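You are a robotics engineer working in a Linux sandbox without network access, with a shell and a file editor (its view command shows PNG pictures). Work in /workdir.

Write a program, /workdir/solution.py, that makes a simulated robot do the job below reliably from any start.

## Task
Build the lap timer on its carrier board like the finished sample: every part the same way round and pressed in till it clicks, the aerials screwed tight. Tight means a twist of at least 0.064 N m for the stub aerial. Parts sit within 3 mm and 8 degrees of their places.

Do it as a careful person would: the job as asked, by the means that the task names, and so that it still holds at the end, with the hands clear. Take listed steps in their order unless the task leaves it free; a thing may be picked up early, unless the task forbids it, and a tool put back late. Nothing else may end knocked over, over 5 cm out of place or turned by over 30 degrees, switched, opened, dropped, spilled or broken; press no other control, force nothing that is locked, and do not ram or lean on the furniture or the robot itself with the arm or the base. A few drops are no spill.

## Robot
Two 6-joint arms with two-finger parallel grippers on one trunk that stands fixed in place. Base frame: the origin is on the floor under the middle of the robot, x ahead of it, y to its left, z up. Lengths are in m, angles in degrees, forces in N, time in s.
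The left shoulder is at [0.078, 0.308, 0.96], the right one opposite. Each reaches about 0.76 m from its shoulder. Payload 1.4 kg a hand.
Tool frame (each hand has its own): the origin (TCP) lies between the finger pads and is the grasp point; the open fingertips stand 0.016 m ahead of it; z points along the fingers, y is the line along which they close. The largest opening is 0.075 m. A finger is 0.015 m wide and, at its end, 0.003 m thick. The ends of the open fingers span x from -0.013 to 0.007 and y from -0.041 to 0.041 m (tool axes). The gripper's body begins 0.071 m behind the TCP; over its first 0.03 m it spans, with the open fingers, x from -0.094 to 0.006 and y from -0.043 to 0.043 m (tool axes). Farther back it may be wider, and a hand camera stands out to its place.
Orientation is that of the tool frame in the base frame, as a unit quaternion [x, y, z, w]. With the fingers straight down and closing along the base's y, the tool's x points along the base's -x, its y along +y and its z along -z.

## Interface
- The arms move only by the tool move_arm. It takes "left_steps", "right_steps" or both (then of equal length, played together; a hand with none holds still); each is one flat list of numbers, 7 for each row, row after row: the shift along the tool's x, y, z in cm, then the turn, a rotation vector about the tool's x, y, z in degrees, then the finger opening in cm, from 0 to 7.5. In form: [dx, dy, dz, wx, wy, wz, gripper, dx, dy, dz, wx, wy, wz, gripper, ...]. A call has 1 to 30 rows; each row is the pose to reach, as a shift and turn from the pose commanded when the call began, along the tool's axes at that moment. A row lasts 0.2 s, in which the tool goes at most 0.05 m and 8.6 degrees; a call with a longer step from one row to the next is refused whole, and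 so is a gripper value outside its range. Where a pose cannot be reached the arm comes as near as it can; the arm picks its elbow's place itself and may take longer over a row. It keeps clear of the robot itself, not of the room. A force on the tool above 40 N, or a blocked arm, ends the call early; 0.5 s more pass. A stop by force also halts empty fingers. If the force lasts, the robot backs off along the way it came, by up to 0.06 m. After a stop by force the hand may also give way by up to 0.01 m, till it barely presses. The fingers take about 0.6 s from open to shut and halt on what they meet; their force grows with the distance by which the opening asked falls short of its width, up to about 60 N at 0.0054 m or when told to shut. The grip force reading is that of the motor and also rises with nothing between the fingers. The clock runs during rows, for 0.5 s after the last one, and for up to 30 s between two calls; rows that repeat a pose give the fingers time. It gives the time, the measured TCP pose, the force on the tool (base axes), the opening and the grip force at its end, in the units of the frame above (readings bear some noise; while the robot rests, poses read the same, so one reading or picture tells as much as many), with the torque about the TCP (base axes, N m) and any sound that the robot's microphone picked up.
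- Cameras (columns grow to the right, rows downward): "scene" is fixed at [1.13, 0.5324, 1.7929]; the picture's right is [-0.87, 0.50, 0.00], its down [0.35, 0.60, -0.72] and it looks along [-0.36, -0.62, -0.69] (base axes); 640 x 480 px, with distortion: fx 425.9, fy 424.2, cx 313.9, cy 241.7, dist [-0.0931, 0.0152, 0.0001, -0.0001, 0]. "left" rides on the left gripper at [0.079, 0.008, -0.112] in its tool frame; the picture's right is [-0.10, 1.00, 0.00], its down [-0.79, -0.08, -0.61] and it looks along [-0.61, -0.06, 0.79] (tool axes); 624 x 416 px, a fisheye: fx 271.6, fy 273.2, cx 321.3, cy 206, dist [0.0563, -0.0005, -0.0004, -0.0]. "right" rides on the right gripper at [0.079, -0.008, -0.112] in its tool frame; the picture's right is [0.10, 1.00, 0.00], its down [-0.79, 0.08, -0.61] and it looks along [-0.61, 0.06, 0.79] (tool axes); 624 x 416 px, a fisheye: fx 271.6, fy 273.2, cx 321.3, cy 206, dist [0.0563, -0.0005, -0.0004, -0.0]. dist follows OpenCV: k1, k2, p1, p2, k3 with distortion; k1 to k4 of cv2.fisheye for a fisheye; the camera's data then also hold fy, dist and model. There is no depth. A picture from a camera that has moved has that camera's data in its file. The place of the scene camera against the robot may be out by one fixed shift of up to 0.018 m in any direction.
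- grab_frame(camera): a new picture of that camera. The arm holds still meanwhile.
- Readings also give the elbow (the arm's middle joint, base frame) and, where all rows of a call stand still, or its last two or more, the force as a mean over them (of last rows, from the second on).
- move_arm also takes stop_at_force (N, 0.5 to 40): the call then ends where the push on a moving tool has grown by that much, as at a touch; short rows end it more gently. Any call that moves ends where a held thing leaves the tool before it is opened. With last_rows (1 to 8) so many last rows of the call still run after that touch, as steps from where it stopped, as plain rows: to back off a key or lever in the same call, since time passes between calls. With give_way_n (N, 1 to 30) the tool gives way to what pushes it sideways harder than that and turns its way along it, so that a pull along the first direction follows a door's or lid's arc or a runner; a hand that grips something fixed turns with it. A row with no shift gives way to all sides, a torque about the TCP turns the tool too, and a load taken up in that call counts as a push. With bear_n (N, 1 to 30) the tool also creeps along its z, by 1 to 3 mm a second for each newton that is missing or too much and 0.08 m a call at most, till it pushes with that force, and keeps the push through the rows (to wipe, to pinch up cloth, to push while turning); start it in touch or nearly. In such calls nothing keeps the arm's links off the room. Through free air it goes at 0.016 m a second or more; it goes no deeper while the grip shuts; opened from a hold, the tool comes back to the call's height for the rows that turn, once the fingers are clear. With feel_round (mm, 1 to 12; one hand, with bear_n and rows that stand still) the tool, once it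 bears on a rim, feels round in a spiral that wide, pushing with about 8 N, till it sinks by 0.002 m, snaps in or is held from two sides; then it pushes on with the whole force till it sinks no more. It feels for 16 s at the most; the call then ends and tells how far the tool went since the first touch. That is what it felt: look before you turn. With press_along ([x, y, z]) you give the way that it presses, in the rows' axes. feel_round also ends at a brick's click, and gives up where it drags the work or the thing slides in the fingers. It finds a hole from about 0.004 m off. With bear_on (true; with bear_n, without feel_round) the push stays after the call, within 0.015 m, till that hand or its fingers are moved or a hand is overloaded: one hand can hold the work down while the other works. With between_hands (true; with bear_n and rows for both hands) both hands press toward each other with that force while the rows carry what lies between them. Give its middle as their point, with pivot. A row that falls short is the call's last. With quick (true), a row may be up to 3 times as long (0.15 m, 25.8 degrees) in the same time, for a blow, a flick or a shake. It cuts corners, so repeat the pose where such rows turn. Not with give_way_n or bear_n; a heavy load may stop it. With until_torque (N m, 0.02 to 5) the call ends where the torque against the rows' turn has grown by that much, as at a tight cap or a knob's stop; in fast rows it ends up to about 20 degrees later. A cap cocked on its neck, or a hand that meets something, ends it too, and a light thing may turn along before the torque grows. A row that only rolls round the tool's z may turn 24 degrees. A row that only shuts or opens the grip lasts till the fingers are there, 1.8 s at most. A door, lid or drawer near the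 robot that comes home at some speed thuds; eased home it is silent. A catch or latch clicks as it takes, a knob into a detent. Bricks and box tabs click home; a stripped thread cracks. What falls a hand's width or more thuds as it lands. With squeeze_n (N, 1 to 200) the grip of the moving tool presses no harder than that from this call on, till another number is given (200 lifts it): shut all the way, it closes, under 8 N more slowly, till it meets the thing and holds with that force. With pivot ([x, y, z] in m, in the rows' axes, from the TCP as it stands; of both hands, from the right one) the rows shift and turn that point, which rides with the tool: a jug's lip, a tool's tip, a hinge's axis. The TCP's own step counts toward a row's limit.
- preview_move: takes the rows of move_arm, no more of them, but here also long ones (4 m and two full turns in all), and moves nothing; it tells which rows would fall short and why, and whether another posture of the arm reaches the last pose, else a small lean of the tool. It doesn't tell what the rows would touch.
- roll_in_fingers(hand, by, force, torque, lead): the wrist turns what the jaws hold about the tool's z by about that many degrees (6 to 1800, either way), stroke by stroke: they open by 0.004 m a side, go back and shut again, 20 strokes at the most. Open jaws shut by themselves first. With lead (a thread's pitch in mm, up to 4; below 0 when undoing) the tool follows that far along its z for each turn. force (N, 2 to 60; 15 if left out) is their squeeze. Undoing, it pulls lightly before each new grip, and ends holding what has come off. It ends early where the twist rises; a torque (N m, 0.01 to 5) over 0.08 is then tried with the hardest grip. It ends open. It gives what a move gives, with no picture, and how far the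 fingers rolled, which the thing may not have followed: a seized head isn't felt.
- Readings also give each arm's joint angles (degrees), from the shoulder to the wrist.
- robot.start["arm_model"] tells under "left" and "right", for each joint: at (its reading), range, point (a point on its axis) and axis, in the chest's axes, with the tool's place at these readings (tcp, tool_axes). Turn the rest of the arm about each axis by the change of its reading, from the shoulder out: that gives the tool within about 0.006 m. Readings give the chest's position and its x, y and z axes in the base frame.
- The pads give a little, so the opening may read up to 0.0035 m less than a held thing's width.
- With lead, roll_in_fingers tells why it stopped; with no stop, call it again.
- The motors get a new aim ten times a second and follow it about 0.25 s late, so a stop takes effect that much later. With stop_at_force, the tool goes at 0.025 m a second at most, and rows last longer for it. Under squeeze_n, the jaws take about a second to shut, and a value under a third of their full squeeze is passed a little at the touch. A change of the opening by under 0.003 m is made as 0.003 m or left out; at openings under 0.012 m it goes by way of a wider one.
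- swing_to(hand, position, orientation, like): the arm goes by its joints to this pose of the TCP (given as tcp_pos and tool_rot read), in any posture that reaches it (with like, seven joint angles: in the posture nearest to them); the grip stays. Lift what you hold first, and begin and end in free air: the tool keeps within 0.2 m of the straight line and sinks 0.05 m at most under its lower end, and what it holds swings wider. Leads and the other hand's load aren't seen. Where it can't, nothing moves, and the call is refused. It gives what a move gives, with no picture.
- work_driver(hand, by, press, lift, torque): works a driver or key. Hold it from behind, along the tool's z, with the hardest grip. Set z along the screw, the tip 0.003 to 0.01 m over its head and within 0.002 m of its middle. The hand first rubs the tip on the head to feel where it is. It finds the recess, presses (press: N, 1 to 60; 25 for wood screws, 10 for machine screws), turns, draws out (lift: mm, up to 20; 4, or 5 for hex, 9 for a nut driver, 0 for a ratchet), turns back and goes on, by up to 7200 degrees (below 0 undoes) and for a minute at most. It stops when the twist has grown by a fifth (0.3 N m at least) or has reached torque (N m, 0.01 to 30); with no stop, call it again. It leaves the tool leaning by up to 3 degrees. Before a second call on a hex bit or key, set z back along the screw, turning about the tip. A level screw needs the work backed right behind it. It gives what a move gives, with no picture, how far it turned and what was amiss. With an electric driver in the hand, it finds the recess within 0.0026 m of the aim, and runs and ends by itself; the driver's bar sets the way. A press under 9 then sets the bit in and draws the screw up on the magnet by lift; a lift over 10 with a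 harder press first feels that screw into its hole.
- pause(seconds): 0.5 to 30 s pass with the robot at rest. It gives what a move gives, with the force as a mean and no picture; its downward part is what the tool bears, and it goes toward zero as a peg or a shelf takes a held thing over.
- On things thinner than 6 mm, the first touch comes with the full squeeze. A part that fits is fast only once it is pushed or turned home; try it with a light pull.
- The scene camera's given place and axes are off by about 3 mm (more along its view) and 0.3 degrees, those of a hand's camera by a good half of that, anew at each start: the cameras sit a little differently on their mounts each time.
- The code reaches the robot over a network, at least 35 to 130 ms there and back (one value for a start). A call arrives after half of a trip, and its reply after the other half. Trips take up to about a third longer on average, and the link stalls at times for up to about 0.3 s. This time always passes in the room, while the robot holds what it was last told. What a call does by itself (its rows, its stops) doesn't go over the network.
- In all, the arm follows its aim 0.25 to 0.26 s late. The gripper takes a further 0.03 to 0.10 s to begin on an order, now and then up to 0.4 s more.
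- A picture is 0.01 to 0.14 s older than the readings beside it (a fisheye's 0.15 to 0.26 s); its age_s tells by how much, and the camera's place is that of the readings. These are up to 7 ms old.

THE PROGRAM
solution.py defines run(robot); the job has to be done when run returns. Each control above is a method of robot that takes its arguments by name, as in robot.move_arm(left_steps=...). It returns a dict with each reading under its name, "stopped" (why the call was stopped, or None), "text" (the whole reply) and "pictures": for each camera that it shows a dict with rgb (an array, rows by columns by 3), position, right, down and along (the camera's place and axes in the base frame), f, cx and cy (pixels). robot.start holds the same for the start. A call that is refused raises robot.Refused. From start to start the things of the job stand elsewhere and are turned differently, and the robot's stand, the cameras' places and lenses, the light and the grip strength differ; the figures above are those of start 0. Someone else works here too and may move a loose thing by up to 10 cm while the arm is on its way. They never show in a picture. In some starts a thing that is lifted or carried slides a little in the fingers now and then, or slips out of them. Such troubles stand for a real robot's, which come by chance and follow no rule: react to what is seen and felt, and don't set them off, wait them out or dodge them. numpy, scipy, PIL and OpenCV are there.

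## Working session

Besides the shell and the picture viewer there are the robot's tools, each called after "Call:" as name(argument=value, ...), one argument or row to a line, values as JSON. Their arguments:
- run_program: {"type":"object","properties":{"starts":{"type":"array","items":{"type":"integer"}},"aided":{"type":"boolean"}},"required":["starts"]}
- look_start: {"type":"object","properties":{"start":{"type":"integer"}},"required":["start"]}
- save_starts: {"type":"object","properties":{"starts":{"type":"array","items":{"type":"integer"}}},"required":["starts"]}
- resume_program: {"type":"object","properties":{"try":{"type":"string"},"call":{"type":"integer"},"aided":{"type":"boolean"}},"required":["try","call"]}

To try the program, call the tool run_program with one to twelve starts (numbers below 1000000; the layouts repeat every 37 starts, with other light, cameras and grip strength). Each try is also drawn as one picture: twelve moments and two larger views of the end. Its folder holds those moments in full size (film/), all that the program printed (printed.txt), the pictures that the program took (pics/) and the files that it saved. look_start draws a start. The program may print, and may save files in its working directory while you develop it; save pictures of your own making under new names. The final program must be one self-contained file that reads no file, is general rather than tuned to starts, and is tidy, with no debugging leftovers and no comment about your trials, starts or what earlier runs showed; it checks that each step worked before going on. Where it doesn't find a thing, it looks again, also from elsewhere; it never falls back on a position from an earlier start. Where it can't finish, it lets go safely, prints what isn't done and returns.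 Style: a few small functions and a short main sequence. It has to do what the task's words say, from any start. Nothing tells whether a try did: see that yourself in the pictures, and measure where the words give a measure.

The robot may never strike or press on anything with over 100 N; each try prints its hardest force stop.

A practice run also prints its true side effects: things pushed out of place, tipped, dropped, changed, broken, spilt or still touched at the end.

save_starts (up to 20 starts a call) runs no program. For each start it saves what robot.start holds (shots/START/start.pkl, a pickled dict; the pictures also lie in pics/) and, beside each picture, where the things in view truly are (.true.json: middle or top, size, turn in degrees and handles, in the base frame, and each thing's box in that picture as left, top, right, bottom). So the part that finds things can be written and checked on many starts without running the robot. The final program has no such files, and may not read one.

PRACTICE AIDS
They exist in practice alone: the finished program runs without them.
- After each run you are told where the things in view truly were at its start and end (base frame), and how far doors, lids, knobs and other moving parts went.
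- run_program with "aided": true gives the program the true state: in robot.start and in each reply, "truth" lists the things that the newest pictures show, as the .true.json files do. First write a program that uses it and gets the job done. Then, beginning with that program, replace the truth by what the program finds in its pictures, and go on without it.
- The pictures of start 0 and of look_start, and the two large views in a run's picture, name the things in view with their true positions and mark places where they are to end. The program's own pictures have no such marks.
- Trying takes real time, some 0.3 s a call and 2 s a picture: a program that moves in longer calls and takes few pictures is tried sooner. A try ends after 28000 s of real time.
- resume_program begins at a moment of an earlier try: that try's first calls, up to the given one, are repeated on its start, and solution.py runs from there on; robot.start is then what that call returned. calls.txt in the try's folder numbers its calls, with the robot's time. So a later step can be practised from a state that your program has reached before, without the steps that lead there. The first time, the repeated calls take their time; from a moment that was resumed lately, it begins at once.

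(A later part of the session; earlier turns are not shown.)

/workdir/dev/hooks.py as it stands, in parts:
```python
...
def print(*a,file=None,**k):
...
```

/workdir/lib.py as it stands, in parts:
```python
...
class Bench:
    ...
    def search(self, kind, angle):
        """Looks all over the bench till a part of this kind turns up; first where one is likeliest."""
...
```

Call:
run_program(
  starts=[495,497,504,515,516,493,508,483,490,503,511,494],
  aided=true,
)

```text
start 495: the program ran to its end; ended at 1158 s after 527 calls; force stops 1, the hardest at 40 N; side effects: none; picture: runs/029_start495/film.png
truly, at the start (base frame, m): video receiver module middle [0.487, -0.195, 0.768], turned -165.0 degrees; video receiver module middle [0.709, -0.101, 0.768], turned 142.0 degrees; video receiver module middle [0.534, 0.058, 0.768], turned 101.0 degrees; video receiver module middle [0.496, 0.108, 0.768], turned 56.0 degrees; green processor module middle [0.484, -0.057, 0.768], turned -175.0 degrees; purple logger module middle [0.56, -0.266, 0.773], turned 50.0 degrees; blue display module middle [0.487, -0.293, 0.767], turned -86.0 degrees; red power module middle [0.655, -0.17, 0.768], turned -67.0 degrees; round buzzer middle [0.51, -0.421, 0.769], turned -25.0 degrees; yellow fuse middle [0.543, -0.49, 0.766], turned -159.0 degrees; round cell middle [0.551, 0.23, 0.779], turned -170.0 degrees; round cell middle [0.584, 0.362, 0.779], turned -91.0 degrees; stub aerial middle [0.669, 0.296, 0.776], turned -33.0 degrees; stub aerial middle [0.529, 0.188, 0.766], turned -103.0 degrees; stub aerial middle [0.546, 0.12, 0.766], turned 103.0 degrees; stub aerial middle [0.536, -0.028, 0.766], turned -132.0 degrees
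truly, at the end (base frame, m): video receiver module middle [0.487, -0.195, 0.768], turned -165.0 degrees; video receiver module middle [0.709, -0.101, 0.768], turned 142.0 degrees; video receiver module middle [0.534, 0.058, 0.768], turned 101.0 degrees; video receiver module middle [0.496, 0.108, 0.768], turned 56.0 degrees; green processor module middle [0.484, -0.057, 0.768], turned -175.0 degrees; red power module middle [0.655, -0.17, 0.768], turned -67.0 degrees; yellow fuse middle [0.71, 0.1, 0.781], turned 89.0 degrees; round cell middle [0.552, 0.23, 0.779], turned -170.0 degrees; round cell middle [0.584, 0.362, 0.779], turned -91.0 degrees; stub aerial middle [0.671, 0.296, 0.776], turned 3.0 degrees; stub aerial middle [0.529, 0.188, 0.766], turned -103.0 degrees; stub aerial middle [0.707, 0.019, 0.801], turned -149.0 degrees; stub aerial middle [0.687, -0.011, 0.779], turned -129.0 degrees; red key cap middle [0.599, 0.017, 0.781], turned 124.0 degrees; menu knob middle [0.598, -0.044, 0.786], turned -42.0 degrees; timer carrier board middle [0.649, 0.047, 0.773], turned -91.0 degrees
menu knob 0 True 148.2
green key cap 0 False 369.6
red key cap 0 True 434.6
fuse 0 True 532.1
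stub aerial 1 True 1011.1
stub aerial 0 False 1158.3

start 497: the program ran to its end; ended at 1178 s after 606 calls; force stops 0; side effects: none; picture: runs/029_start497/film.png
truly, at the start (base frame, m): video receiver module middle [0.463, 0.089, 0.768], turned 177.0 degrees; video receiver module middle [0.474, -0.017, 0.768], turned 120.0 degrees; video receiver module middle [0.491, -0.078, 0.774], turned -90.0 degrees; video receiver module middle [0.633, -0.046, 0.768], turned 145.0 degrees; green processor module middle [0.541, -0.061, 0.771], turned -163.0 degrees; purple logger module middle [0.484, 0.043, 0.767], turned 9.0 degrees; blue display module middle [0.473, -0.394, 0.767], turned -8.0 degrees; red power module middle [0.437, -0.262, 0.77], turned 10.0 degrees; round buzzer middle [0.489, -0.157, 0.775], turned 18.0 degrees; yellow fuse middle [0.598, -0.093, 0.769], turned -125.0 degrees; round cell middle [0.674, 0.259, 0.778], turned 13.0 degrees; round cell middle [0.467, 0.188, 0.769], turned 72.0 degrees; stub aerial middle [0.472, 0.257, 0.776], turned 57.0 degrees; stub aerial middle [0.667, 0.299, 0.776], turned 84.0 degrees; stub aerial middle [0.436, 0.389, 0.766], turned 149.0 degrees; stub aerial middle [0.589, 0.261, 0.776], turned 20.0 degrees
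truly, at the end (base frame, m): video receiver module middle [0.463, 0.089, 0.768], turned 177.0 degrees; video receiver module middle [0.49, -0.077, 0.774], turned -89.0 degrees; video receiver module middle [0.633, -0.046, 0.768], turned 145.0 degrees; green processor module middle [0.541, -0.063, 0.771], turned -164.0 degrees; blue display module middle [0.473, -0.394, 0.767], turned -8.0 degrees; red power module middle [0.437, -0.262, 0.77], turned 10.0 degrees; round buzzer middle [0.651, 0.041, 0.78], turned 90.0 degrees; yellow fuse middle [0.656, 0.149, 0.781], turned -93.0 degrees; round cell middle [0.674, 0.259, 0.778], turned 13.0 degrees; round cell middle [0.467, 0.188, 0.769], turned 72.0 degrees; stub aerial middle [0.65, 0.014, 0.801], turned 134.0 degrees; stub aerial middle [0.667, 0.299, 0.776], turned 84.0 degrees; stub aerial middle [0.436, 0.389, 0.766], turned 149.0 degrees; stub aerial middle [0.653, 0.068, 0.801], turned -165.0 degrees; red key cap middle [0.544, 0.068, 0.781], turned -21.0 degrees; green key cap middle [0.543, 0.039, 0.781], turned 108.0 degrees
menu knob 0 True 148.2
green key cap 0 True 193.8
red key cap 0 True 244.8
fuse 0 True 479.8
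stub aerial 1 True 761.4
stub aerial 0 True 1115.6
buzzer 0 True 1178.0

start 504: the program ran to its end; ended at 1152 s after 569 calls; force stops 0; side effects: none; picture: runs/029_start504/film.png
truly, at the start (base frame, m): video receiver module middle [0.512, -0.177, 0.774], turned 97.0 degrees; video receiver module middle [0.476, -0.28, 0.774], turned -91.0 degrees; video receiver module middle [0.481, -0.052, 0.768], turned 85.0 degrees; video receiver module middle [0.524, -0.271, 0.774], turned 122.0 degrees; green processor module middle [0.441, -0.17, 0.768], turned -178.0 degrees; purple logger module middle [0.438, -0.004, 0.767], turned 51.0 degrees; blue display module middle [0.664, -0.164, 0.767], turned 102.0 degrees; red power module middle [0.491, -0.342, 0.774], turned -95.0 degrees; round buzzer middle [0.477, -0.108, 0.769], turned 152.0 degrees; yellow fuse middle [0.507, -0.496, 0.766], turned 167.0 degrees; round cell middle [0.585, 0.235, 0.781], turned -90.0 degrees; round cell middle [0.685, 0.289, 0.769], turned -91.0 degrees; stub aerial middle [0.462, 0.097, 0.766], turned -116.0 degrees; stub aerial middle [0.616, 0.156, 0.776], turned -77.0 degrees; stub aerial middle [0.541, 0.129, 0.766], turned -58.0 degrees; stub aerial middle [0.526, 0.302, 0.776], turned -142.0 degrees
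truly, at the end (base frame, m): video receiver module middle [0.512, -0.177, 0.774], turned 97.0 degrees; video receiver module middle [0.476, -0.28, 0.774], turned -91.0 degrees; video receiver module middle [0.481, -0.052, 0.768], turned 85.0 degrees; video receiver module middle [0.524, -0.271, 0.774], turned 122.0 degrees; green processor module middle [0.441, -0.17, 0.768], turned -178.0 degrees; purple logger module middle [0.438, -0.004, 0.767], turned 51.0 degrees; blue display module middle [0.664, -0.164, 0.767], turned 102.0 degrees; red power module middle [0.491, -0.342, 0.774], turned -95.0 degrees; round buzzer middle [0.477, -0.108, 0.769], turned 152.0 degrees; yellow fuse middle [0.656, 0.048, 0.781], turned 87.0 degrees; round cell middle [0.585, 0.235, 0.781], turned -90.0 degrees; round cell middle [0.685, 0.289, 0.769], turned -91.0 degrees; stub aerial middle [0.652, -0.032, 0.801], turned -167.0 degrees; stub aerial middle [0.616, 0.156, 0.776], turned -77.0 degrees; stub aerial middle [0.54, 0.13, 0.766], turned -60.0 degrees; stub aerial middle [0.649, -0.086, 0.801], turned 180.0 degrees
menu knob 0 True 183.9
green key cap 0 True 301.7
red key cap 0 True 347.1
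fuse 0 True 508.4
stub aerial 1 True 826.5
stub aerial 0 True 1152.2

start 515: the program ran to its end; ended at 1327 s after 660 calls; force stops 0; side effects: none; picture: runs/029_start515/film.png
truly, at the start (base frame, m): video receiver module middle [0.505, -0.231, 0.774], turned -45.0 degrees; video receiver module middle [0.46, -0.157, 0.768], turned -153.0 degrees; video receiver module middle [0.459, -0.502, 0.768], turned -59.0 degrees; video receiver module middle [0.494, -0.329, 0.774], turned -93.0 degrees; green processor module middle [0.585, -0.222, 0.774], turned 161.0 degrees; purple logger module middle [0.466, -0.108, 0.767], turned -74.0 degrees; blue display module middle [0.563, -0.397, 0.773], turned -91.0 degrees; red power module middle [0.515, -0.512, 0.768], turned 104.0 degrees; round buzzer middle [0.497, -0.287, 0.775], turned -146.0 degrees; yellow fuse middle [0.456, -0.347, 0.771], turned -140.0 degrees; round cell middle [0.585, 0.185, 0.781], turned -90.0 degrees; round cell middle [0.517, 0.237, 0.78], turned -52.0 degrees; stub aerial middle [0.584, 0.241, 0.776], turned -56.0 degrees; stub aerial middle [0.663, 0.163, 0.776], turned -34.0 degrees; stub aerial middle [0.574, 0.119, 0.776], turned -81.0 degrees; stub aerial middle [0.477, -0.049, 0.766], turned 75.0 degrees
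truly, at the end (base frame, m): video receiver module middle [0.505, -0.231, 0.774], turned -45.0 degrees; video receiver module middle [0.46, -0.157, 0.768], turned -153.0 degrees; video receiver module middle [0.459, -0.502, 0.768], turned -59.0 degrees; video receiver module middle [0.494, -0.329, 0.774], turned -93.0 degrees; green processor module middle [0.585, -0.222, 0.774], turned 161.0 degrees; purple logger module middle [0.466, -0.108, 0.767], turned -74.0 degrees; blue display module middle [0.563, -0.397, 0.773], turned -91.0 degrees; red power module middle [0.515, -0.512, 0.768], turned 104.0 degrees; round buzzer middle [0.497, -0.287, 0.775], turned -146.0 degrees; yellow fuse middle [0.655, 0.002, 0.781], turned 89.0 degrees; round cell middle [0.585, 0.185, 0.781], turned -90.0 degrees; round cell middle [0.517, 0.237, 0.78], turned -52.0 degrees; stub aerial middle [0.653, -0.133, 0.801], turned -115.0 degrees; stub aerial middle [0.664, 0.162, 0.776], turned -13.0 degrees; stub aerial middle [0.574, 0.117, 0.776], turned -86.0 degrees; stub aerial middle [0.654, -0.079, 0.801], turned 153.0 degrees
menu knob 0 True 176.6
green key cap 0 True 225.0
red key cap 0 True 272.3
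fuse 0 True 604.2
stub aerial 1 True 995.1
stub aerial 0 True 1326.9

start 516: the program ran to its end; ended at 1226 s after 635 calls; force stops 0; side effects: none; picture: runs/029_start516/film.png
truly, at the start (base frame, m): video receiver module middle [0.565, -0.032, 0.774], turned -83.0 degrees; video receiver module middle [0.527, -0.082, 0.774], turned 163.0 degrees; video receiver module middle [0.441, -0.06, 0.768], turned -14.0 degrees; video receiver module middle [0.439, -0.279, 0.768], turned -175.0 degrees; green processor module middle [0.567, -0.14, 0.774], turned -90.0 degrees; purple logger module middle [0.49, 0.076, 0.767], turned -45.0 degrees; blue display module middle [0.435, -0.152, 0.767], turned -95.0 degrees; red power module middle [0.545, -0.222, 0.774], turned 0.0 degrees; round buzzer middle [0.509, -0.193, 0.775], turned -83.0 degrees; yellow fuse middle [0.577, -0.068, 0.772], turned 135.0 degrees; round cell middle [0.432, 0.324, 0.769], turned -68.0 degrees; round cell middle [0.554, 0.46, 0.779], turned 27.0 degrees; stub aerial middle [0.601, 0.371, 0.776], turned -145.0 degrees; stub aerial middle [0.572, 0.316, 0.776], turned -67.0 degrees; stub aerial middle [0.513, 0.28, 0.766], turned -84.0 degrees; stub aerial middle [0.498, 0.506, 0.743], turned -90.0 degrees
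truly, at the end (base frame, m): video receiver module middle [0.565, -0.032, 0.774], turned -83.0 degrees; video receiver module middle [0.441, -0.06, 0.768], turned -14.0 degrees; video receiver module middle [0.439, -0.279, 0.768], turned -175.0 degrees; green processor module middle [0.567, -0.14, 0.774], turned -90.0 degrees; purple logger module middle [0.468, 0.169, 0.767], turned -61.0 degrees; blue display module middle [0.435, -0.152, 0.767], turned -95.0 degrees; red power module middle [0.545, -0.222, 0.774], turned 0.0 degrees; round buzzer middle [0.509, -0.193, 0.775], turned -83.0 degrees; yellow fuse middle [0.66, 0.198, 0.781], turned 89.0 degrees; round cell middle [0.432, 0.324, 0.769], turned -68.0 degrees; round cell middle [0.554, 0.46, 0.779], turned 27.0 degrees; stub aerial middle [0.601, 0.371, 0.777], turned -145.0 degrees; stub aerial middle [0.657, 0.117, 0.801], turned 170.0 degrees; stub aerial middle [0.655, 0.063, 0.801], turned 74.0 degrees; stub aerial middle [0.498, 0.506, 0.743], turned -90.0 degrees; red key cap middle [0.549, 0.116, 0.781], turned -43.0 degrees
menu knob 0 True 347.2
green key cap 0 True 397.6
red key cap 0 True 444.3
fuse 0 True 577.7
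stub aerial 1 True 902.7
stub aerial 0 True 1225.6

start 493: the program ran to its end; ended at 1172 s after 552 calls; force stops 1, the hardest at 40 N; side effects: none; picture: runs/029_start493/film.png
truly, at the start (base frame, m): video receiver module middle [0.59, -0.13, 0.774], turned -165.0 degrees; video receiver module middle [0.521, -0.368, 0.774], turned -14.0 degrees; video receiver module middle [0.468, 0.063, 0.768], turned 123.0 degrees; video receiver module middle [0.459, -0.158, 0.771], turned 113.0 degrees; green processor module middle [0.513, -0.288, 0.774], turned 26.0 degrees; purple logger module middle [0.458, -0.01, 0.767], turned 80.0 degrees; blue display module middle [0.492, -0.428, 0.767], turned 150.0 degrees; red power module middle [0.496, -0.066, 0.768], turned -118.0 degrees; round buzzer middle [0.435, -0.228, 0.769], turned -105.0 degrees; yellow fuse middle [0.493, -0.11, 0.772], turned -84.0 degrees; round cell middle [0.585, 0.285, 0.781], turned -90.0 degrees; round cell middle [0.513, 0.351, 0.779], turned 11.0 degrees; stub aerial middle [0.568, 0.367, 0.776], turned -32.0 degrees; stub aerial middle [0.563, 0.224, 0.776], turned 35.0 degrees; stub aerial middle [0.475, 0.202, 0.776], turned 16.0 degrees; stub aerial middle [0.566, 0.177, 0.766], turned -107.0 degrees
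truly, at the end (base frame, m): video receiver module middle [0.59, -0.131, 0.774], turned -164.0 degrees; video receiver module middle [0.522, -0.37, 0.774], turned -14.0 degrees; video receiver module middle [0.459, -0.158, 0.771], turned 112.0 degrees; green processor module middle [0.513, -0.29, 0.774], turned 26.0 degrees; purple logger module middle [0.458, -0.01, 0.767], turned 80.0 degrees; blue display module middle [0.492, -0.428, 0.767], turned 150.0 degrees; red power module middle [0.496, -0.066, 0.768], turned -118.0 degrees; round cell middle [0.585, 0.285, 0.781], turned -90.0 degrees; round cell middle [0.513, 0.351, 0.779], turned 11.0 degrees; stub aerial middle [0.473, 0.133, 0.766], turned -60.0 degrees; stub aerial middle [0.566, 0.177, 0.766], turned -107.0 degrees; red key cap middle [0.677, 0.211, 0.765], turned 13.0 degrees; menu knob middle [0.547, -0.044, 0.786], turned -153.0 degrees; timer carrier board middle [0.598, 0.048, 0.773], turned -91.0 degrees; cell holder middle [0.565, 0.285, 0.771], turned -90.0 degrees; bench scale tare button middle [0.716, 0.266, 0.779], slid to -0.0 (shut 0.0, open 0.002)
truly, parts that move: bench scale tare button slides from 0 (shut) to 2 (open) mm: -0 at the start, -0 to -0 on the way, -0 at the end
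menu knob 0 True 164.1
green key cap 0 True 213.7
red key cap 0 False 380.0
fuse 0 True 464.4
stub aerial 1 True 745.4
stub aerial 0 True 1065.1
buzzer 0 True 1126.9
stub aerial 3 False 1171.6

start 508: the program ran to its end; ended at 1269 s after 611 calls; force stops 0; side effects: none; picture: runs/029_start508/film.png
truly, at the start (base frame, m): video receiver module middle [0.356, -0.017, 0.768], turned 125.0 degrees; video receiver module middle [0.381, 0.047, 0.768], turned 147.0 degrees; video receiver module middle [0.378, 0.107, 0.768], turned -145.0 degrees; video receiver module middle [0.418, -0.385, 0.768], turned -53.0 degrees; green processor module middle [0.389, -0.303, 0.774], turned -102.0 degrees; purple logger module middle [0.351, -0.392, 0.767], turned 12.0 degrees; blue display module middle [0.367, -0.081, 0.773], turned 65.0 degrees; red power module middle [0.564, -0.046, 0.768], turned -37.0 degrees; round buzzer middle [0.388, -0.174, 0.775], turned -141.0 degrees; yellow fuse middle [0.466, -0.085, 0.772], turned -170.0 degrees; round cell middle [0.435, 0.469, 0.749], turned 175.0 degrees; round cell middle [0.434, 0.252, 0.779], turned -27.0 degrees; stub aerial middle [0.427, 0.402, 0.776], turned 113.0 degrees; stub aerial middle [0.41, 0.282, 0.776], turned -83.0 degrees; stub aerial middle [0.45, 0.322, 0.778], turned -95.0 degrees; stub aerial middle [0.401, 0.149, 0.766], turned -94.0 degrees
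truly, at the end (base frame, m): video receiver module middle [0.356, -0.017, 0.768], turned 125.0 degrees; video receiver module middle [0.381, 0.047, 0.768], turned 147.0 degrees; video receiver module middle [0.378, 0.107, 0.768], turned -145.0 degrees; video receiver module middle [0.418, -0.385, 0.768], turned -53.0 degrees; green processor module middle [0.466, 0.105, 0.779], turned -88.0 degrees; purple logger module middle [0.466, 0.104, 0.787], turned -89.0 degrees; red power module middle [0.564, -0.046, 0.768], turned -37.0 degrees; round buzzer middle [0.557, 0.049, 0.78], turned -89.0 degrees; round cell middle [0.435, 0.469, 0.749], turned 175.0 degrees; round cell middle [0.434, 0.252, 0.779], turned -27.0 degrees; stub aerial middle [0.554, 0.184, 0.801], turned 167.0 degrees; stub aerial middle [0.41, 0.282, 0.777], turned -83.0 degrees; stub aerial middle [0.45, 0.322, 0.778], turned -92.0 degrees; stub aerial middle [0.555, 0.13, 0.801], turned 168.0 degrees; red key cap middle [0.449, 0.068, 0.781], turned 89.0 degrees; menu knob middle [0.45, 0.007, 0.786], turned -129.0 degrees
menu knob 0 True 172.6
green key cap 0 True 453.4
red key cap 0 True 504.8
buzzer 0 True 584.6
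stub aerial 2 True 849.3
processor 0 True 917.7
logger 0 True 1007.7
stub aerial 3 True 1268.7

start 483: the program ran to its end; ended at 1211 s after 573 calls; force stops 0; side effects: none; picture: runs/029_start483/film.png
truly, at the start (base frame, m): video receiver module middle [0.507, -0.204, 0.768], turned 145.0 degrees; video receiver module middle [0.288, -0.39, 0.768], turned -101.0 degrees; video receiver module middle [0.292, -0.294, 0.768], turned 169.0 degrees; video receiver module middle [0.341, -0.064, 0.768], turned 101.0 degrees; green processor module middle [0.367, -0.479, 0.774], turned -88.0 degrees; purple logger module middle [0.376, -0.332, 0.773], turned -114.0 degrees; blue display module middle [0.352, -0.256, 0.773], turned 35.0 degrees; red power module middle [0.293, -0.466, 0.768], turned 99.0 degrees; round buzzer middle [0.311, -0.537, 0.769], turned -158.0 degrees; yellow fuse middle [0.351, -0.523, 0.766], turned -32.0 degrees; round cell middle [0.435, 0.185, 0.781], turned -90.0 degrees; round cell middle [0.399, 0.264, 0.779], turned 168.0 degrees; stub aerial middle [0.326, 0.087, 0.772], turned -166.0 degrees; stub aerial middle [0.432, 0.124, 0.776], turned -140.0 degrees; stub aerial middle [0.297, 0.153, 0.766], turned 91.0 degrees; stub aerial middle [0.468, 0.229, 0.776], turned -109.0 degrees
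truly, at the end (base frame, m): video receiver module middle [0.507, -0.204, 0.768], turned 145.0 degrees; video receiver module middle [0.288, -0.39, 0.768], turned -101.0 degrees; video receiver module middle [0.292, -0.294, 0.768], turned 169.0 degrees; green processor module middle [0.419, -0.046, 0.779], turned -90.0 degrees; purple logger module middle [0.419, -0.046, 0.787], turned -90.0 degrees; blue display module middle [0.352, -0.256, 0.773], turned 35.0 degrees; red power module middle [0.293, -0.466, 0.768], turned 99.0 degrees; round buzzer middle [0.509, -0.104, 0.78], turned -178.0 degrees; yellow fuse middle [0.351, -0.523, 0.766], turned -32.0 degrees; round cell middle [0.435, 0.185, 0.781], turned -90.0 degrees; round cell middle [0.399, 0.264, 0.779], turned 168.0 degrees; stub aerial middle [0.326, 0.087, 0.772], turned -166.0 degrees; stub aerial middle [0.509, -0.023, 0.801], turned -120.0 degrees; stub aerial middle [0.297, 0.153, 0.766], turned 91.0 degrees; stub aerial middle [0.509, 0.031, 0.801], turned -133.0 degrees; green key cap middle [0.42, -0.092, 0.778], turned 0.0 degrees
menu knob 0 True 144.7
green key cap 0 False 413.1
red key cap 0 True 498.3
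buzzer 0 True 572.3
stub aerial 2 True 833.0
processor 0 True 905.0
logger 0 True 947.5
stub aerial 3 True 1211.0

start 490: the program ran to its end; ended at 1283 s after 632 calls; force stops 0; side effects: none; picture: runs/029_start490/film.png
truly, at the start (base frame, m): video receiver module middle [0.308, 0.031, 0.768], turned 141.0 degrees; video receiver module middle [0.414, -0.097, 0.774], turned -131.0 degrees; video receiver module middle [0.343, -0.228, 0.774], turned -22.0 degrees; video receiver module middle [0.298, -0.419, 0.768], turned -122.0 degrees; green processor module middle [0.31, 0.095, 0.768], turned -67.0 degrees; purple logger module middle [0.353, 0.026, 0.767], turned -3.0 degrees; blue display module middle [0.373, -0.376, 0.767], turned -100.0 degrees; red power module middle [0.289, -0.204, 0.768], turned 37.0 degrees; round buzzer middle [0.468, -0.07, 0.769], turned 0.0 degrees; yellow fuse middle [0.298, -0.298, 0.768], turned 102.0 degrees; round cell middle [0.322, 0.2, 0.769], turned 24.0 degrees; round cell middle [0.43, 0.259, 0.779], turned -179.0 degrees; stub aerial middle [0.381, 0.392, 0.776], turned -132.0 degrees; stub aerial middle [0.303, 0.156, 0.766], turned -50.0 degrees; stub aerial middle [0.365, 0.334, 0.778], turned 159.0 degrees; stub aerial middle [0.459, 0.325, 0.778], turned 2.0 degrees
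truly, at the end (base frame, m): video receiver module middle [0.308, 0.031, 0.768], turned 141.0 degrees; video receiver module middle [0.343, -0.227, 0.774], turned -22.0 degrees; video receiver module middle [0.298, -0.419, 0.768], turned -122.0 degrees; green processor module middle [0.419, 0.107, 0.779], turned -88.0 degrees; purple logger module middle [0.419, 0.107, 0.787], turned -88.0 degrees; blue display module middle [0.373, -0.376, 0.767], turned -100.0 degrees; red power module middle [0.289, -0.204, 0.768], turned 37.0 degrees; round buzzer middle [0.511, 0.052, 0.78], turned 92.0 degrees; yellow fuse middle [0.298, -0.297, 0.766], turned 102.0 degrees; round cell middle [0.322, 0.2, 0.769], turned 24.0 degrees; round cell middle [0.43, 0.259, 0.779], turned -179.0 degrees; stub aerial middle [0.506, 0.187, 0.801], turned 92.0 degrees; stub aerial middle [0.303, 0.156, 0.766], turned -50.0 degrees; stub aerial middle [0.364, 0.333, 0.778], turned -126.0 degrees; stub aerial middle [0.508, 0.133, 0.801], turned 96.0 degrees; red key cap middle [0.402, 0.07, 0.781], turned 65.0 degrees
menu knob 0 True 140.5
green key cap 0 True 573.5
red key cap 0 True 629.3
buzzer 0 True 683.3
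stub aerial 2 True 921.9
processor 0 True 990.7
logger 0 True 1044.0
stub aerial 3 True 1283.2

start 503: the program ran to its end; ended at 1161 s after 558 calls; force stops 0; side effects: none; picture: runs/029_start503/film.png
truly, at the start (base frame, m): video receiver module middle [0.448, -0.148, 0.774], turned -91.0 degrees; video receiver module middle [0.563, -0.159, 0.768], turned -8.0 degrees; video receiver module middle [0.425, 0.04, 0.768], turned 49.0 degrees; video receiver module middle [0.426, -0.046, 0.768], turned 21.0 degrees; green processor module middle [0.459, -0.206, 0.774], turned 34.0 degrees; purple logger module middle [0.453, -0.424, 0.767], turned 29.0 degrees; blue display module middle [0.513, -0.297, 0.773], turned -91.0 degrees; red power module middle [0.386, -0.161, 0.768], turned 179.0 degrees; round buzzer middle [0.396, -0.094, 0.769], turned 27.0 degrees; yellow fuse middle [0.407, -0.419, 0.766], turned -22.0 degrees; round cell middle [0.52, 0.346, 0.779], turned -97.0 degrees; round cell middle [0.48, 0.172, 0.769], turned 1.0 degrees; stub aerial middle [0.64, 0.205, 0.766], turned -47.0 degrees; stub aerial middle [0.464, 0.332, 0.776], turned -30.0 degrees; stub aerial middle [0.375, 0.323, 0.766], turned -139.0 degrees; stub aerial middle [0.403, 0.379, 0.766], turned 120.0 degrees
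truly, at the end (base frame, m): video receiver module middle [0.448, -0.147, 0.774], turned -91.0 degrees; video receiver module middle [0.563, -0.159, 0.768], turned -8.0 degrees; video receiver module middle [0.425, 0.04, 0.768], turned 49.0 degrees; video receiver module middle [0.426, -0.046, 0.768], turned 21.0 degrees; green processor module middle [0.458, -0.205, 0.774], turned 34.0 degrees; purple logger module middle [0.453, -0.424, 0.767], turned 29.0 degrees; blue display module middle [0.512, -0.296, 0.773], turned -91.0 degrees; red power module middle [0.386, -0.161, 0.768], turned 179.0 degrees; round buzzer middle [0.396, -0.094, 0.769], turned 27.0 degrees; yellow fuse middle [0.407, -0.419, 0.766], turned -22.0 degrees; round cell middle [0.52, 0.346, 0.779], turned -97.0 degrees; round cell middle [0.48, 0.173, 0.769], turned 1.0 degrees; stub aerial middle [0.64, 0.205, 0.766], turned -47.0 degrees; stub aerial middle [0.464, 0.332, 0.776], turned -30.0 degrees; stub aerial middle [0.375, 0.323, 0.766], turned -139.0 degrees; stub aerial middle [0.403, 0.379, 0.766], turned 120.0 degrees
menu knob 0 True 155.5
green key cap 0 False 1161.4

start 511: the program ran to its end; ended at 1195 s after 574 calls; force stops 3, the hardest at 40 N; side effects: none; picture: runs/029_start511/film.png
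truly, at the start (base frame, m): video receiver module middle [0.443, -0.014, 0.768], turned 19.0 degrees; video receiver module middle [0.403, -0.335, 0.771], turned 132.0 degrees; video receiver module middle [0.471, -0.202, 0.774], turned 84.0 degrees; video receiver module middle [0.434, -0.097, 0.768], turned -50.0 degrees; green processor module middle [0.46, -0.533, 0.768], turned -104.0 degrees; purple logger module middle [0.619, -0.195, 0.767], turned 135.0 degrees; blue display module middle [0.436, -0.282, 0.773], turned 16.0 degrees; red power module middle [0.496, -0.245, 0.774], turned 169.0 degrees; round buzzer middle [0.385, -0.459, 0.769], turned 49.0 degrees; yellow fuse middle [0.431, -0.47, 0.772], turned 72.0 degrees; round cell middle [0.416, 0.256, 0.779], turned -178.0 degrees; round cell middle [0.416, 0.072, 0.769], turned -57.0 degrees; stub aerial middle [0.483, 0.088, 0.773], turned -31.0 degrees; stub aerial middle [0.577, 0.18, 0.776], turned 20.0 degrees; stub aerial middle [0.376, 0.174, 0.766], turned 149.0 degrees; stub aerial middle [0.437, 0.176, 0.776], turned -113.0 degrees
truly, at the end (base frame, m): video receiver module middle [0.443, -0.014, 0.768], turned 19.0 degrees; video receiver module middle [0.403, -0.335, 0.771], turned 132.0 degrees; video receiver module middle [0.471, -0.202, 0.774], turned 84.0 degrees; video receiver module middle [0.434, -0.097, 0.768], turned -50.0 degrees; green processor module middle [0.518, -0.045, 0.779], turned -90.0 degrees; purple logger module middle [0.619, -0.195, 0.767], turned 135.0 degrees; blue display module middle [0.436, -0.282, 0.773], turned 16.0 degrees; red power module middle [0.496, -0.245, 0.774], turned 169.0 degrees; round buzzer middle [0.608, -0.103, 0.78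], turned 90.0 degrees; yellow fuse middle [0.431, -0.47, 0.772], turned 72.0 degrees; round cell middle [0.416, 0.256, 0.779], turned -178.0 degrees; round cell middle [0.416, 0.072, 0.769], turned -57.0 degrees; stub aerial middle [0.483, 0.089, 0.773], turned -32.0 degrees; stub aerial middle [0.577, 0.18, 0.777], turned 20.0 degrees; stub aerial middle [0.376, 0.174, 0.766], turned 149.0 degrees; stub aerial middle [0.608, -0.022, 0.801], turned -177.0 degrees
menu knob 0 True 145.6
green key cap 0 False 502.2
red key cap 0 True 555.9
buzzer 0 True 660.2
stub aerial 2 True 982.3
processor 0 True 1040.9
logger 0 False 1195.0

start 494: the program ran to its end; ended at 1185 s after 433 calls; force stops 0; side effects: none; picture: runs/029_start494/film.png
truly, at the start (base frame, m): video receiver module middle [0.346, -0.089, 0.768], turned -134.0 degrees; video receiver module middle [0.506, -0.204, 0.768], turned -3.0 degrees; video receiver module middle [0.365, -0.161, 0.768], turned -84.0 degrees; video receiver module middle [0.34, -0.224, 0.768], turned -36.0 degrees; green processor module middle [0.413, -0.506, 0.774], turned 27.0 degrees; purple logger module middle [0.419, -0.293, 0.773], turned 40.0 degrees; blue display module middle [0.347, -0.455, 0.767], turned 142.0 degrees; red power module middle [0.402, -0.431, 0.774], turned 55.0 degrees; round buzzer middle [0.454, -0.218, 0.769], turned 158.0 degrees; yellow fuse middle [0.331, -0.368, 0.766], turned 33.0 degrees; round cell middle [0.496, 0.129, 0.78], turned 119.0 degrees; round cell middle [0.429, 0.119, 0.779], turned 124.0 degrees; stub aerial middle [0.576, 0.072, 0.766], turned 96.0 degrees; stub aerial middle [0.516, 0.24, 0.776], turned 89.0 degrees; stub aerial middle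 [0.46, 0.222, 0.776], turned -89.0 degrees; stub aerial middle [0.404, -0.03, 0.766], turned 86.0 degrees
truly, at the end (base frame, m): video receiver module middle [0.346, -0.089, 0.768], turned -134.0 degrees; video receiver module middle [0.365, -0.161, 0.768], turned -84.0 degrees; video receiver module middle [0.34, -0.224, 0.768], turned -36.0 degrees; green processor module middle [0.413, -0.506, 0.774], turned 27.0 degrees; red power module middle [0.402, -0.431, 0.774], turned 55.0 degrees; round buzzer middle [0.558, -0.104, 0.78], turned 90.0 degrees; round cell middle [0.496, 0.129, 0.78], turned 119.0 degrees; round cell middle [0.429, 0.119, 0.779], turned 124.0 degrees; stub aerial middle [0.576, 0.072, 0.766], turned 96.0 degrees; stub aerial middle [0.514, 0.24, 0.776], turned 152.0 degrees; stub aerial middle [0.558, -0.023, 0.801], turned -148.0 degrees; stub aerial middle [0.404, -0.03, 0.766], turned 86.0 degrees; red key cap middle [0.45, -0.082, 0.781], turned 6.0 degrees; green key cap middle [0.45, -0.111, 0.781], turned -57.0 degrees; timer carrier board middle [0.499, -0.05, 0.773], turned -90.0 degrees; cell checker middle [0.725, -0.075, 0.77], turned -78.0 degrees
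menu knob 0 True 168.3
green key cap 0 True 383.5
red key cap 0 True 435.5
buzzer 0 True 853.4
stub aerial 2 True 1185.4
```

```bash
cd /workdir; pkill -f "free -m"; pkill -f free029; sort -k4 -n free029.log | tail -2; export OMP_NUM_THREADS=1 OPENBLAS_NUM_THREADS=1; cp -r src old/src_029; python sm.py 029 | cut -c1-260; grep -h TORQUETEST runs/029*/trace.txt | sed 's/.*TORQUETEST//' | sort | uniq -c
```

```text
19:05:11 Mem: 3984 2665 1099 13 462 1319
18:59:11 Mem: 3984 2670 1095 13 459 1314
== 029_start483
  42@75 knob T25 >25 h !
  67@145 green T-0 >0 h h h x [133 key cap is not where i] SEAR [181 loose green key cap wa]
  181@413 red T-0 [189 key cap does not lie a] T-0 >0 h x !!
  224@498 buzze T14 >15 h x !!
  259@572 aeria T-0 >st T-35 >55 h S
  379@833 proce T0 >0 h h !
  417@905 logge T-0 >0 h !
  442@948 aeria T-1 >st T-30 >60 h S
  END 573 calls 1211s wall 2709 cpu 232
== 029_start490
  42@79 knob T0 >0 h !
  67@140 green T-0 >0 h >st [102 key cap has shifted in] T-0 >0 h x h x h h >st >st [177 key cap did not go int] T-0 >0 h h h h x >st [251 key cap did not go int] T-0 >0 >st [273 key cap has shifted in] T25 >25 h !
  298@574 red T-10 >-10 h !
  324@629 buzze T25 >25 h !
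  350@683 aeria T41 >-40 h S
  459@922 proce T0 >0 h h !
  497@991 logge T20 >20 h !
  523@1044 aeria T50 >-40 h S
  END 632 calls 1283s wall 2824 cpu 148
== 029_start493
  42@92 knob T25 >25 h !
  68@164 green T30 >30 h !
  94@214 red SEAR [131 loose red key cap was ]
  131@380 fuse T5 >st T-35 >55 h !
  174@464 aeria T-26 >65 h S
  334@745 aeria T5 >st T-40 >50 h <379 limit> S
  508@1065 buzze T50 >50 h !
  533@1127 aeria T10 >st
  END 552 calls 1172s wall 2563 cpu 280
== 029_start494
  42@94 knob T30 >30 h !
  67@168 green T0 >0 >st >st [90 key cap cannot go in a] T-0 >0 >st [113 key cap has shifted in] T15 >15 >st [138 key cap has shifted in] T15 >15 h !
  163@384 red T16 >20 h !
  189@436 buzze SEAR T20 [228 does not hold the buzz] T21 [238 does not hold the buzz] T-10 >st T20 >20 h !
  280@853 aeria T-4 >st T-40 >50 h S
  END 433 calls 1185s wall 2736 cpu 639
== 029_start495
  42@78 knob T45 >45 h !
  68@148 green T41 <74 limit> [79 did not get down to th] [81 key cap cannot be grip] [83 key cap cannot be grip] [85 key cap cannot be grip] [87 key cap cannot be grip] [89 key cap cannot be grip] [91 key cap cannot be grip] [93 key cap cannot be grip] [95 ke
  105@370 red T35 >35 h !!
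  133@435 fuse T14 >st T-35 >55 h !
  178@532 aeria T-30 [187 did not get down to th] T-30 [196 did not get down to th] T15 >st T-30 >60 h S
  455@1011 aeria T15 >st T-30 >60 h (held) h CARR h
  END 527 calls 1158s wall 2554 cpu 336
== 029_start497
  42@76 knob T35 >35 h !
  67@148 green T-25 >-25 h !
  92@194 red T26 >25 h !
  118@245 fuse T-1 [130 does not hold the fuse] T-1 [140 does not hold the fuse] [144 is not where it was] [146 cannot be gripped as i] [148 cannot be gripped as i] [150 cannot be gripped as i] [152 cannot be gripped as i] [154 cannot be gripped as i] [156 can
  218@480 aeria T-35 >55 h S
  371@761 aeria T60 >st T-30 >60 h S
  579@1116 buzze T45 >45 h !
  END 606 calls 1178s wall 2717 cpu 199
== 029_start503
  42@81 knob T20 >22 h !
  67@156 green T-10 >-10 >st [91 key cap has shifted in] T20 >20 h x h x h x h x >st [170 key cap did not go int] T0 >0 >st [193 key cap has shifted in] T25 >25 h x >st [225 key cap has shifted in] T15 >15 h x h x h x h x >st [304 key cap did not go int] T20 >
  END 558 calls 1161s wall 2607 cpu 170
== 029_start504
  42@94 knob T-15 >-15 h !
  69@184 green T40 >40 h x h x h !
  127@302 red T35 >35 h !
  152@347 fuse T15 >st T-35 [180 did not get down to th] T49 >st T45 >45 h !
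  225@508 aeria T5 >st T-40 >50 h S
  396@826 aeria T5 >st T-40 >50 h S
  END 569 calls 1152s wall 2616 cpu 176
== 029_start508
  42@83 knob T-0 >11 h !!
  69@173 green T-0 >0 h >st [100 key cap has shifted in] T-0 >0 h x h h h >st >st [173 key cap did not go int] T-0 >0 >st [195 key cap has shifted in] T20 >20 h !
  221@453 red T-0 >0 h !
  247@505 buzze T35 >35 h x !!
  284@585 aeria T0 >st T-40 >50 h S
  408@849 proce T35 >35 h !!
  443@918 logge T0 >st T0 >0 h !
  487@1008 aeria T-11 >st T-35 >55 h S
  END 611 calls 1269s wall 2799 cpu 186
== 029_start511
  42@78 knob T40 >40 h !
  67@146 green T-0 >0 >st >st [90 key cap cannot go in a] T-0 >0 >st [112 key cap has shifted in] T15 >15 h x x x x x x x x x x x x
  253@502 red T35 >35 h !
  280@556 buzze T25 >25 h x <317 limit> <318 limit> h CARR <323 limit> CARR !!
  333@660 aeria T10 >st T-40 >50 h h S
  501@982 proce T15 >15 h !!
  534@1041 logge SEAR [574 loose logger was found]
  END 574 calls 1195s wall 2546 cpu 251
== 029_start515
  42@90 knob T-1 >0 h !
  68@177 green T20 >20 h !
  94@225 red T-10 >-10 h !
  119@272 fuse T-0 [129 does not hold the fuse] T-35 >55 h x h h x h x >st [212 did not go into its so] T50 >50 h x h >st [264 cannot go in as it is ] T50 >50 h !
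  289@604 aeria T-30 >60 h (held) h h h S
  490@995 aeria T30 >st T-40 >50 h S
  END 660 calls 1327s wall 3043 cpu 183
== 029_start516
  42@94 knob T24 >25 h x h x h x h x >st [121 knob did not go into i] T25 >25 h x h !
  162@347 green T-15 >-15 h !
  187@398 red T-10 >-10 h !
  212@444 fuse T25 >st T5 >st T-35 >55 h !
  273@578 aeria T14 >st T-40 >50 h S
  450@903 aeria T0 >st T-40 >50 h S
  END 635 calls 1226s wall 2834 cpu 213
     46  None
      2  stopped in row 10 (left hand): the torque grew by the amount asked; the commanded pose is now the measured one
      2  stopped in row 12 (right hand): the torque grew by the amount asked; the commanded pose is now the measured one
      1  stopped in row 14 (left hand): the torque grew by the amount asked; the commanded pose is now the measured one
      1  stopped in row 14 (right hand): the torque grew by the amount asked; the commanded pose is now the measured one
      1  stopped in row 15 (right hand): the torque grew by the amount asked; the commanded pose is now the measured one
      1  stopped in row 16 (right hand): the torque grew by the amount asked; the commanded pose is now the measured one
      1  stopped in row 20 (right hand): the torque grew by the amount asked; the commanded pose is now the measured one
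      2  stopped in row 5 (right hand): the torque grew by the amount asked; the commanded pose is now the measured one
      2  stopped in row 7 (left hand): the torque grew by the amount asked; the commanded pose is now the measured one
      1  stopped in row 8 (left hand): the torque grew by the amount asked; the commanded pose is now the measured one
      2  stopped in row 9 (left hand): the torque grew by the amount asked; the commanded pose is now the measured one
      1  stopped in row 9 (right hand): the torque grew by the amount asked; the commanded pose is now the measured one
```

```bash
cd /workdir; grep -h "STROKE\|TORQUET\|SCREWED\|FASTEN\|REVIEW\|NO CARR" runs/029_start483/trace.txt | cut -c1-210 | head -60; grep -h "SCREWED" runs/029*/trace.txt | cut -c1-200
```

```text
[119 234 616/63]   FASTEN right p0 y60 l0 [-0.  -0.  16.5] 0 slack 41
[129 251 645/64]   REVIEW False
[216 484 1135/153]   FASTEN right p0 y-75 l0 [-0.  -0.  16.5] 0 slack 15
[251 553 1263/162]   FASTEN right p15 y105 l0 [-3.  -0.8 25.6] 0 slack 25
[301 661 1445/179]    STROKE 120 4 120 w11.9 stud [-1.3 -2.5  0.9] hand 0 (array([65.3, 32.2, 32.4]), 119.0, 0)
[304 664 1449/179]   FASTEN right p25 y105 l0 [-0.  -4.  35.6] 135 slack 12
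[313 688 1485/181]    STROKE 135 4 256 w12.1 stud [0.4 1.8 1.6] hand [ 0.4 -1.4 -4.7  0.1 -0.4  0.1] (array([65.3, 32.2, 31.4]), -16.0, 0)
[319 700 1512/182]    STROKE 135 4 391 w12.1 stud [1.5 0.6 0.9] hand [-0.3  0.9  2.   0.3 -0.3  0.2] (array([65.3, 32.2, 31.4]), -152.0, 0)
[326 721 1557/183]    STROKE 135 1 526 w12.1 stud [ 2.1 -0.1  1.2] hand [ 0.3 -0.4 -2.7 -0.   0.3  0.3] (array([65.3, 32.2, 31.4]), 75.0, 0)
[326 721 1557/183]    TORQUETEST None
[333 741 1602/183]    STROKE 135 1 661 w12.1 stud [ 2.2 -0.2  2. ] hand [ 0.3 -0.6 -2.5  0.1  0.3 -0. ] (array([65.3, 32.2, 31.4]), -60.0, 0)
[333 741 1602/183]    TORQUETEST None
[339 753 1630/184]    STROKE 135 4 796 w12.1 stud [ 2.3 -0.3  0.9] hand [ 0.3 -1.1  0.5  0.2 -0.1  0. ] (array([65.3, 32.2, 30.4]), 166.0, 0)
[345 766 1659/185]    STROKE 135 4 931 w12.1 stud [1.7 0.4 1.4] hand [ 0.5 -1.6 -0.8  0.1  0.   0. ] (array([65.3, 32.2, 30.4]), 32.0, 0)
[351 780 1689/187]    STROKE 135 4 1066 w12.1 stud [ 1.9 -0.2  1.2] hand [ 0.1 -0.6 -1.2  0.1 -0.  -0. ] (array([65.3, 32.2, 30.4]), -104.0, 0)
[357 793 1719/188]    STROKE 135 4 1201 w12.1 stud [1.7 0.1 1.2] hand [ 0.4 -1.2 -1.9  0.   0.1 -0. ] (array([65.3, 32.2, 30.4]), 121.0, 0)
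[363 806 1748/188]    STROKE 135 4 1336 w12.1 stud [2.  0.1 1.3] hand [ 0.2 -0.5 -0.8  0.1 -0.1  0.2] (array([65.3, 32.2, 29.4]), -15.0, 0)
[369 820 1777/189]    STROKE 135 4 1471 w11.9 stud [1.9 0.2 0.8] hand [ 0.3 -1.1  0.5  0.   0.1 -0. ] (array([65.3, 32.2, 29.4]), -121.0, 0)
[376 830 1798/190]    STROKE 135 1 1471 w11.7 stud [1.9 0.4 0.6] hand [ 0.5 -1.8  2.4  0.   0.3 -0. ] (array([65.3, 32.2, 29.4]), -120.0, 0)
[376 830 1798/190]    SCREWED True 135 1471 (array([65.3, 32.2, 29.4]), -120.0, 0)
[484 1034 2278/218]    STROKE 45 4 46 w11.9 stud [-1.2 -4.   0.1] hand 0 (array([64.7, 86.2, 32.4]), 178.0, 0)
[487 1038 2282/218]   FASTEN left p25 y30 l0 [-3.5 -2.  35.6] 120 slack 13
[495 1054 2316/220]    STROKE 120 4 166 w12.1 stud [ 1.1 -4.6  0.5] hand [ 0.5  0.4 -2.3 -0.1  0.2  0.1] (array([64.7, 86.2, 32.4]), 58.0, 0)
[501 1066 2342/221]    STROKE 120 4 286 w12.1 stud [ 0.8 -5.1  0.6] hand [-0.5 -0.2  0.6  0.2 -0.1 -0. ] (array([64.7, 86.2, 31.4]), -62.0, 0)
[507 1077 2367/222]    STROKE 120 4 406 w12.1 stud [ 0.8 -5.   0.6] hand [-0.9 -0.4 -0.6  0.2  0.1 -0. ] (array([64.7, 86.2, 31.4]), 178.0, 0)
[514 1098 2418/223]    STROKE 120 1 526 w12.1 stud [ 1.  -4.6  0.5] hand [-1.5 -0.8 -0.1  0.2  0.   0.1] (array([64.7, 86.2, 31.4]), 58.0, 0)
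[514 1098 2418/223]    TORQUETEST None
[521 1116 2466/224]    STROKE 120 1 646 w11.9 stud [ 1.3 -5.   1. ] hand [-1.9 -1.1  1.   0.5  0.2  0.2] (array([64.7, 86.2, 31.4]), -66.0, 0)
[521 1116 2466/224]    TORQUETEST None
[527 1128 2500/225]    STROKE 120 4 766 w12.1 stud [ 1.1 -4.6  0.9] hand [-1.3 -0.6 -3.3 -0.1 -0.   0. ] (array([64.7, 86.2, 30.4]), 172.0, 0)
[533 1140 2541/226]    STROKE 120 4 886 w12.1 stud [ 1.3 -4.6  0.9] hand [-1.9 -1.1 -1.1  0.2 -0.3  0. ] (array([64.7, 86.2, 30.4]), 51.0, 0)
[539 1152 2580/227]    STROKE 120 4 1006 w12.1 stud [ 1.1 -5.   0.8] hand [-0.7 -0.2  0.   0.2  0.   0.1] (array([64.7, 86.2, 30.4]), -71.0, 0)
[545 1163 2609/228]    STROKE 120 4 1126 w12.1 stud [ 1.1 -4.9  0.5] hand [-1.8 -0.9 -0.   0.4  0.2  0. ] (array([64.7, 86.2, 30.4]), 168.0, 0)
[551 1175 2634/229]    STROKE 120 4 1246 w12.1 stud [ 1.  -4.7  0.6] hand [-1.8 -1.  -1.2  0.4  0.1  0. ] (array([64.7, 86.2, 29.4]), 47.0, 0)
[557 1187 2663/230]    STROKE 120 4 1366 w12.1 stud [ 1.2 -4.9  0.7] hand [-0.8 -0.4  0.5  0.4  0.1  0.1] (array([64.7, 86.2, 29.4]), -74.0, 0)
[563 1198 2689/231]    STROKE 120 4 1486 w11.9 stud [ 1.7 -4.7  0.9] hand [-1.  -0.5  0.3  0.4 -0.1  0.2] (array([64.7, 86.2, 29.4]), -135.0, 0)
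[570 1208 2705/232]    STROKE 120 1 1487 w11.9 stud [ 1.1 -5.   0.6] hand [-0.5 -0.2  1.1  0.2 -0.2  0. ] (array([64.7, 86.2, 29.4]), -133.0, 0)
[570 1208 2705/232]    SCREWED True 120 1487 (array([64.7, 86.2, 29.4]), -133.0, 0)
[376 830 1798/190]    SCREWED True 135 1471 (array([65.3, 32.2, 29.4]), -120.0, 0)
[570 1208 2705/232]    SCREWED True 120 1487 (array([64.7, 86.2, 29.4]), -133.0, 0)
[456 918 1991/115]    SCREWED True 135 1519 (array([66.2, 30.3, 29.4]), 94.0, 0)
[629 1280 2820/148]    SCREWED True 135 1520 (array([63. , 89.3, 29.4]), 92.0, 0)
[331 742 1663/225]    SCREWED True 75 1499 (array([ 60.6, -37.5,  29.4]), -179.0, 0)
[505 1062 2357/253]    SCREWED True 75 1466 (array([ 56.7, -93.4,  29.4]), -180.0, 0)
[430 1182 2733/639]    SCREWED True 120 1567 (array([50. , 19.3, 29.4]), -148.0, 0)
[452 1008 2239/320]    SCREWED True 45 1470 (array([ 61.1, -28. ,  29.4]), -149.0, 0)
[368 758 1755/165]    SCREWED True 75 1493 (array([ 51.5, -24.6,  29.4]), -163.0, 0)
[576 1112 2590/190]    SCREWED True 60 1511 (array([ 51.7, -79.6,  29.4]), 136.0, 0)
[393 823 1848/148]    SCREWED True 75 1474 (array([ 56.8, -31.2,  29.4]), -166.0, 0)
[566 1149 2608/176]    SCREWED True 75 1473 (array([ 52. , -86.3,  29.4]), 180.0, 0)
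[405 846 1873/142]    SCREWED True 135 1587 (array([54.3, 20.4, 29.4]), 167.0, 0)
[608 1265 2795/186]    SCREWED True 135 1579 (array([51.1, 76.4, 29.4]), 167.0, 0)
[498 979 2100/142]    SCREWED True 90 1466 (array([69. , 40. , 29.4]), -177.0, 0)
[487 992 2343/158]    SCREWED True 75 1544 (array([ 56.2, -17. ,  29.4]), 154.0, 0)
[657 1323 3038/183]    SCREWED True 90 1502 (array([ 54.9, -73.1,  29.4]), -115.0, 0)
[447 899 2150/184]    SCREWED True 75 1510 (array([ 51.9, -25.9,  29.4]), 171.0, 0)
[632 1222 2830/213]    SCREWED True 75 1537 (array([ 49.1, -82.9,  29.4]), 74.0, 0)
```

```bash
cd /workdir; ls runs/029_start483; sed -n 360,378p runs/029_start483/calls.txt | cut -c1-300; grep -ho "'heard': '[^']*'" runs/029*/trace.txt | sort | uniq -c; ls runs/029_start483/pics | head -5; ls runs/029_start483/pics | wc -l; cat runs/029_start483/pics/$(ls runs/029_start483/pics | grep json | sed -n 100p) | head -c 900
```

```text
calls.txt
film
film.png
log.pkl
pics
printed.txt
solution.py
trace.txt
360 800.6 s move_arm
361 800.7 s grab_frame
362 805.5 s move_arm
363 806.4 s move_arm
364 808.2 s move_arm
365 812.4 s move_arm
366 813.9 s move_arm
367 814.0 s grab_frame
368 818.8 s move_arm
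369 819.5 s move_arm
370 820.5 s move_arm
371 824.9 s move_arm
372 826.2 s move_arm
373 826.3 s grab_frame
374 828.0 s move_arm
375 828.8 s swing_to
376 829.5 s swing_to
377 830.7 s move_arm
378 832.0 s move_arm
     51 'heard': 'snap'
000_left.json
000_left.png
000_right.json
000_right.png
000_scene.json
272
{"position": [0.5467, -0.1356, 0.8878], "right": [-0.9351, -0.3479, -0.0675], "down": [-0.2163, 0.4095, 0.8863], "along": [-0.2808, 0.8434, -0.4582], "f": 271.6, "cx": 321.3, "cy": 206.0, "fy": 273.2, "dist": [0.0563, -0.0005, -0.0004, -0.0], "model": "fisheye", "age_s": 0.185}
```

```bash
cd /workdir; cat > a1.py <<'EOF'
import glob,re
for f in sorted(glob.glob('runs/029*/trace.txt')):
    L=[]
    for l in open(f):
        if 'INSTALL' in l and L: L=[]
        m=re.search(r'STROKE (\d+) (\d) (-?\d+) w([\d.]+).*\]\), (-?[\d.]+), ',l)
        if m: L.append([float(x) for x in m.groups()])
        if 'SCREWED' in l:
            out=[]
            for a,b in zip(L,L[1:]):
                dh=b[2]-a[2];dt=(a[4]-b[4]+90)%360-90
                out.append('%d/%d'%(dh,dt))
            tot=sum((a[4]-b[4]+90)%360-90 for a,b in zip(L,L[1:]))
            print(f[13:18],'first',L[0][2],'true total',tot+L[0][2],'hand',L[-1][2],' '.join(out[:3]),'...',' '.join(out[-4:]));L=[]
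EOF
python a1.py
```

```text
t483/ first 120.0 true total 1439.0 hand 1471.0 136/135 135/136 135/133 ... 135/135 135/136 135/106 0/-1
t483/ first 46.0 true total 1437.0 hand 1487.0 120/120 120/120 120/120 ... 120/121 120/121 120/61 1/-2
t490/ first 35.0 true total 1438.0 hand 1519.0 135/134 135/135 135/134 ... 135/135 135/135 134/60 1/0
t490/ first 35.0 true total 1438.0 hand 1520.0 135/133 135/135 135/133 ... 135/135 135/134 134/65 2/-2
t493/ first 30.0 true total 1438.0 hand 1499.0 75/75 74/74 75/75 ... 74/75 75/75 75/16 0/-1
t493/ first 40.0 true total 1439.0 hand 1466.0 75/76 75/74 75/76 ... 75/74 75/74 75/59 1/-2
t494/ first 50.0 true total 1439.0 hand 1567.0 120/117 120/120 120/119 ... 120/120 119/105 120/0 1/-1
t495/ first 35.0 true total 1438.0 hand 1470.0 45/46 46/44 45/46 ... 46/45 45/45 45/30 8/-1
t497/ first 65.0 true total 1438.0 hand 1493.0 75/75 75/74 76/75 ... 75/75 76/75 75/30 0/-2
t497/ first 40.0 true total 1439.0 hand 1511.0 61/60 60/59 59/59 ... 60/60 60/60 60/3 2/-2
t504/ first 45.0 true total 1440.0 hand 1474.0 76/74 75/74 75/73 ... 75/74 75/75 75/54 1/-1
t504/ first 40.0 true total 1438.0 hand 1473.0 76/76 75/74 75/76 ... 75/74 76/74 75/61 1/-2
t508/ first 100.0 true total 1437.0 hand 1587.0 135/136 135/133 135/136 ... 135/136 135/131 135/0 1/-2
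t508/ first 94.0 true total 1437.0 hand 1579.0 136/132 135/136 134/133 ... 135/134 135/134 134/1 1/-2
t511/ first 45.0 true total 1438.0 hand 1466.0 90/90 90/89 90/90 ... 90/90 90/90 89/72 1/-3
t515/ first 30.0 true total 1438.0 hand 1544.0 75/75 75/75 75/74 ... 75/76 75/60 75/0 13/-1
t515/ first 50.0 true total 1436.0 hand 1502.0 90/89 91/90 90/89 ... 90/89 91/90 90/42 1/-3
t516/ first 60.0 true total 1435.0 hand 1510.0 75/74 75/76 75/73 ... 75/74 75/74 75/10 1/-2
t516/ first 60.0 true total 1440.0 hand 1537.0 76/76 75/75 75/75 ... 75/75 75/73 75/2 20/0
```

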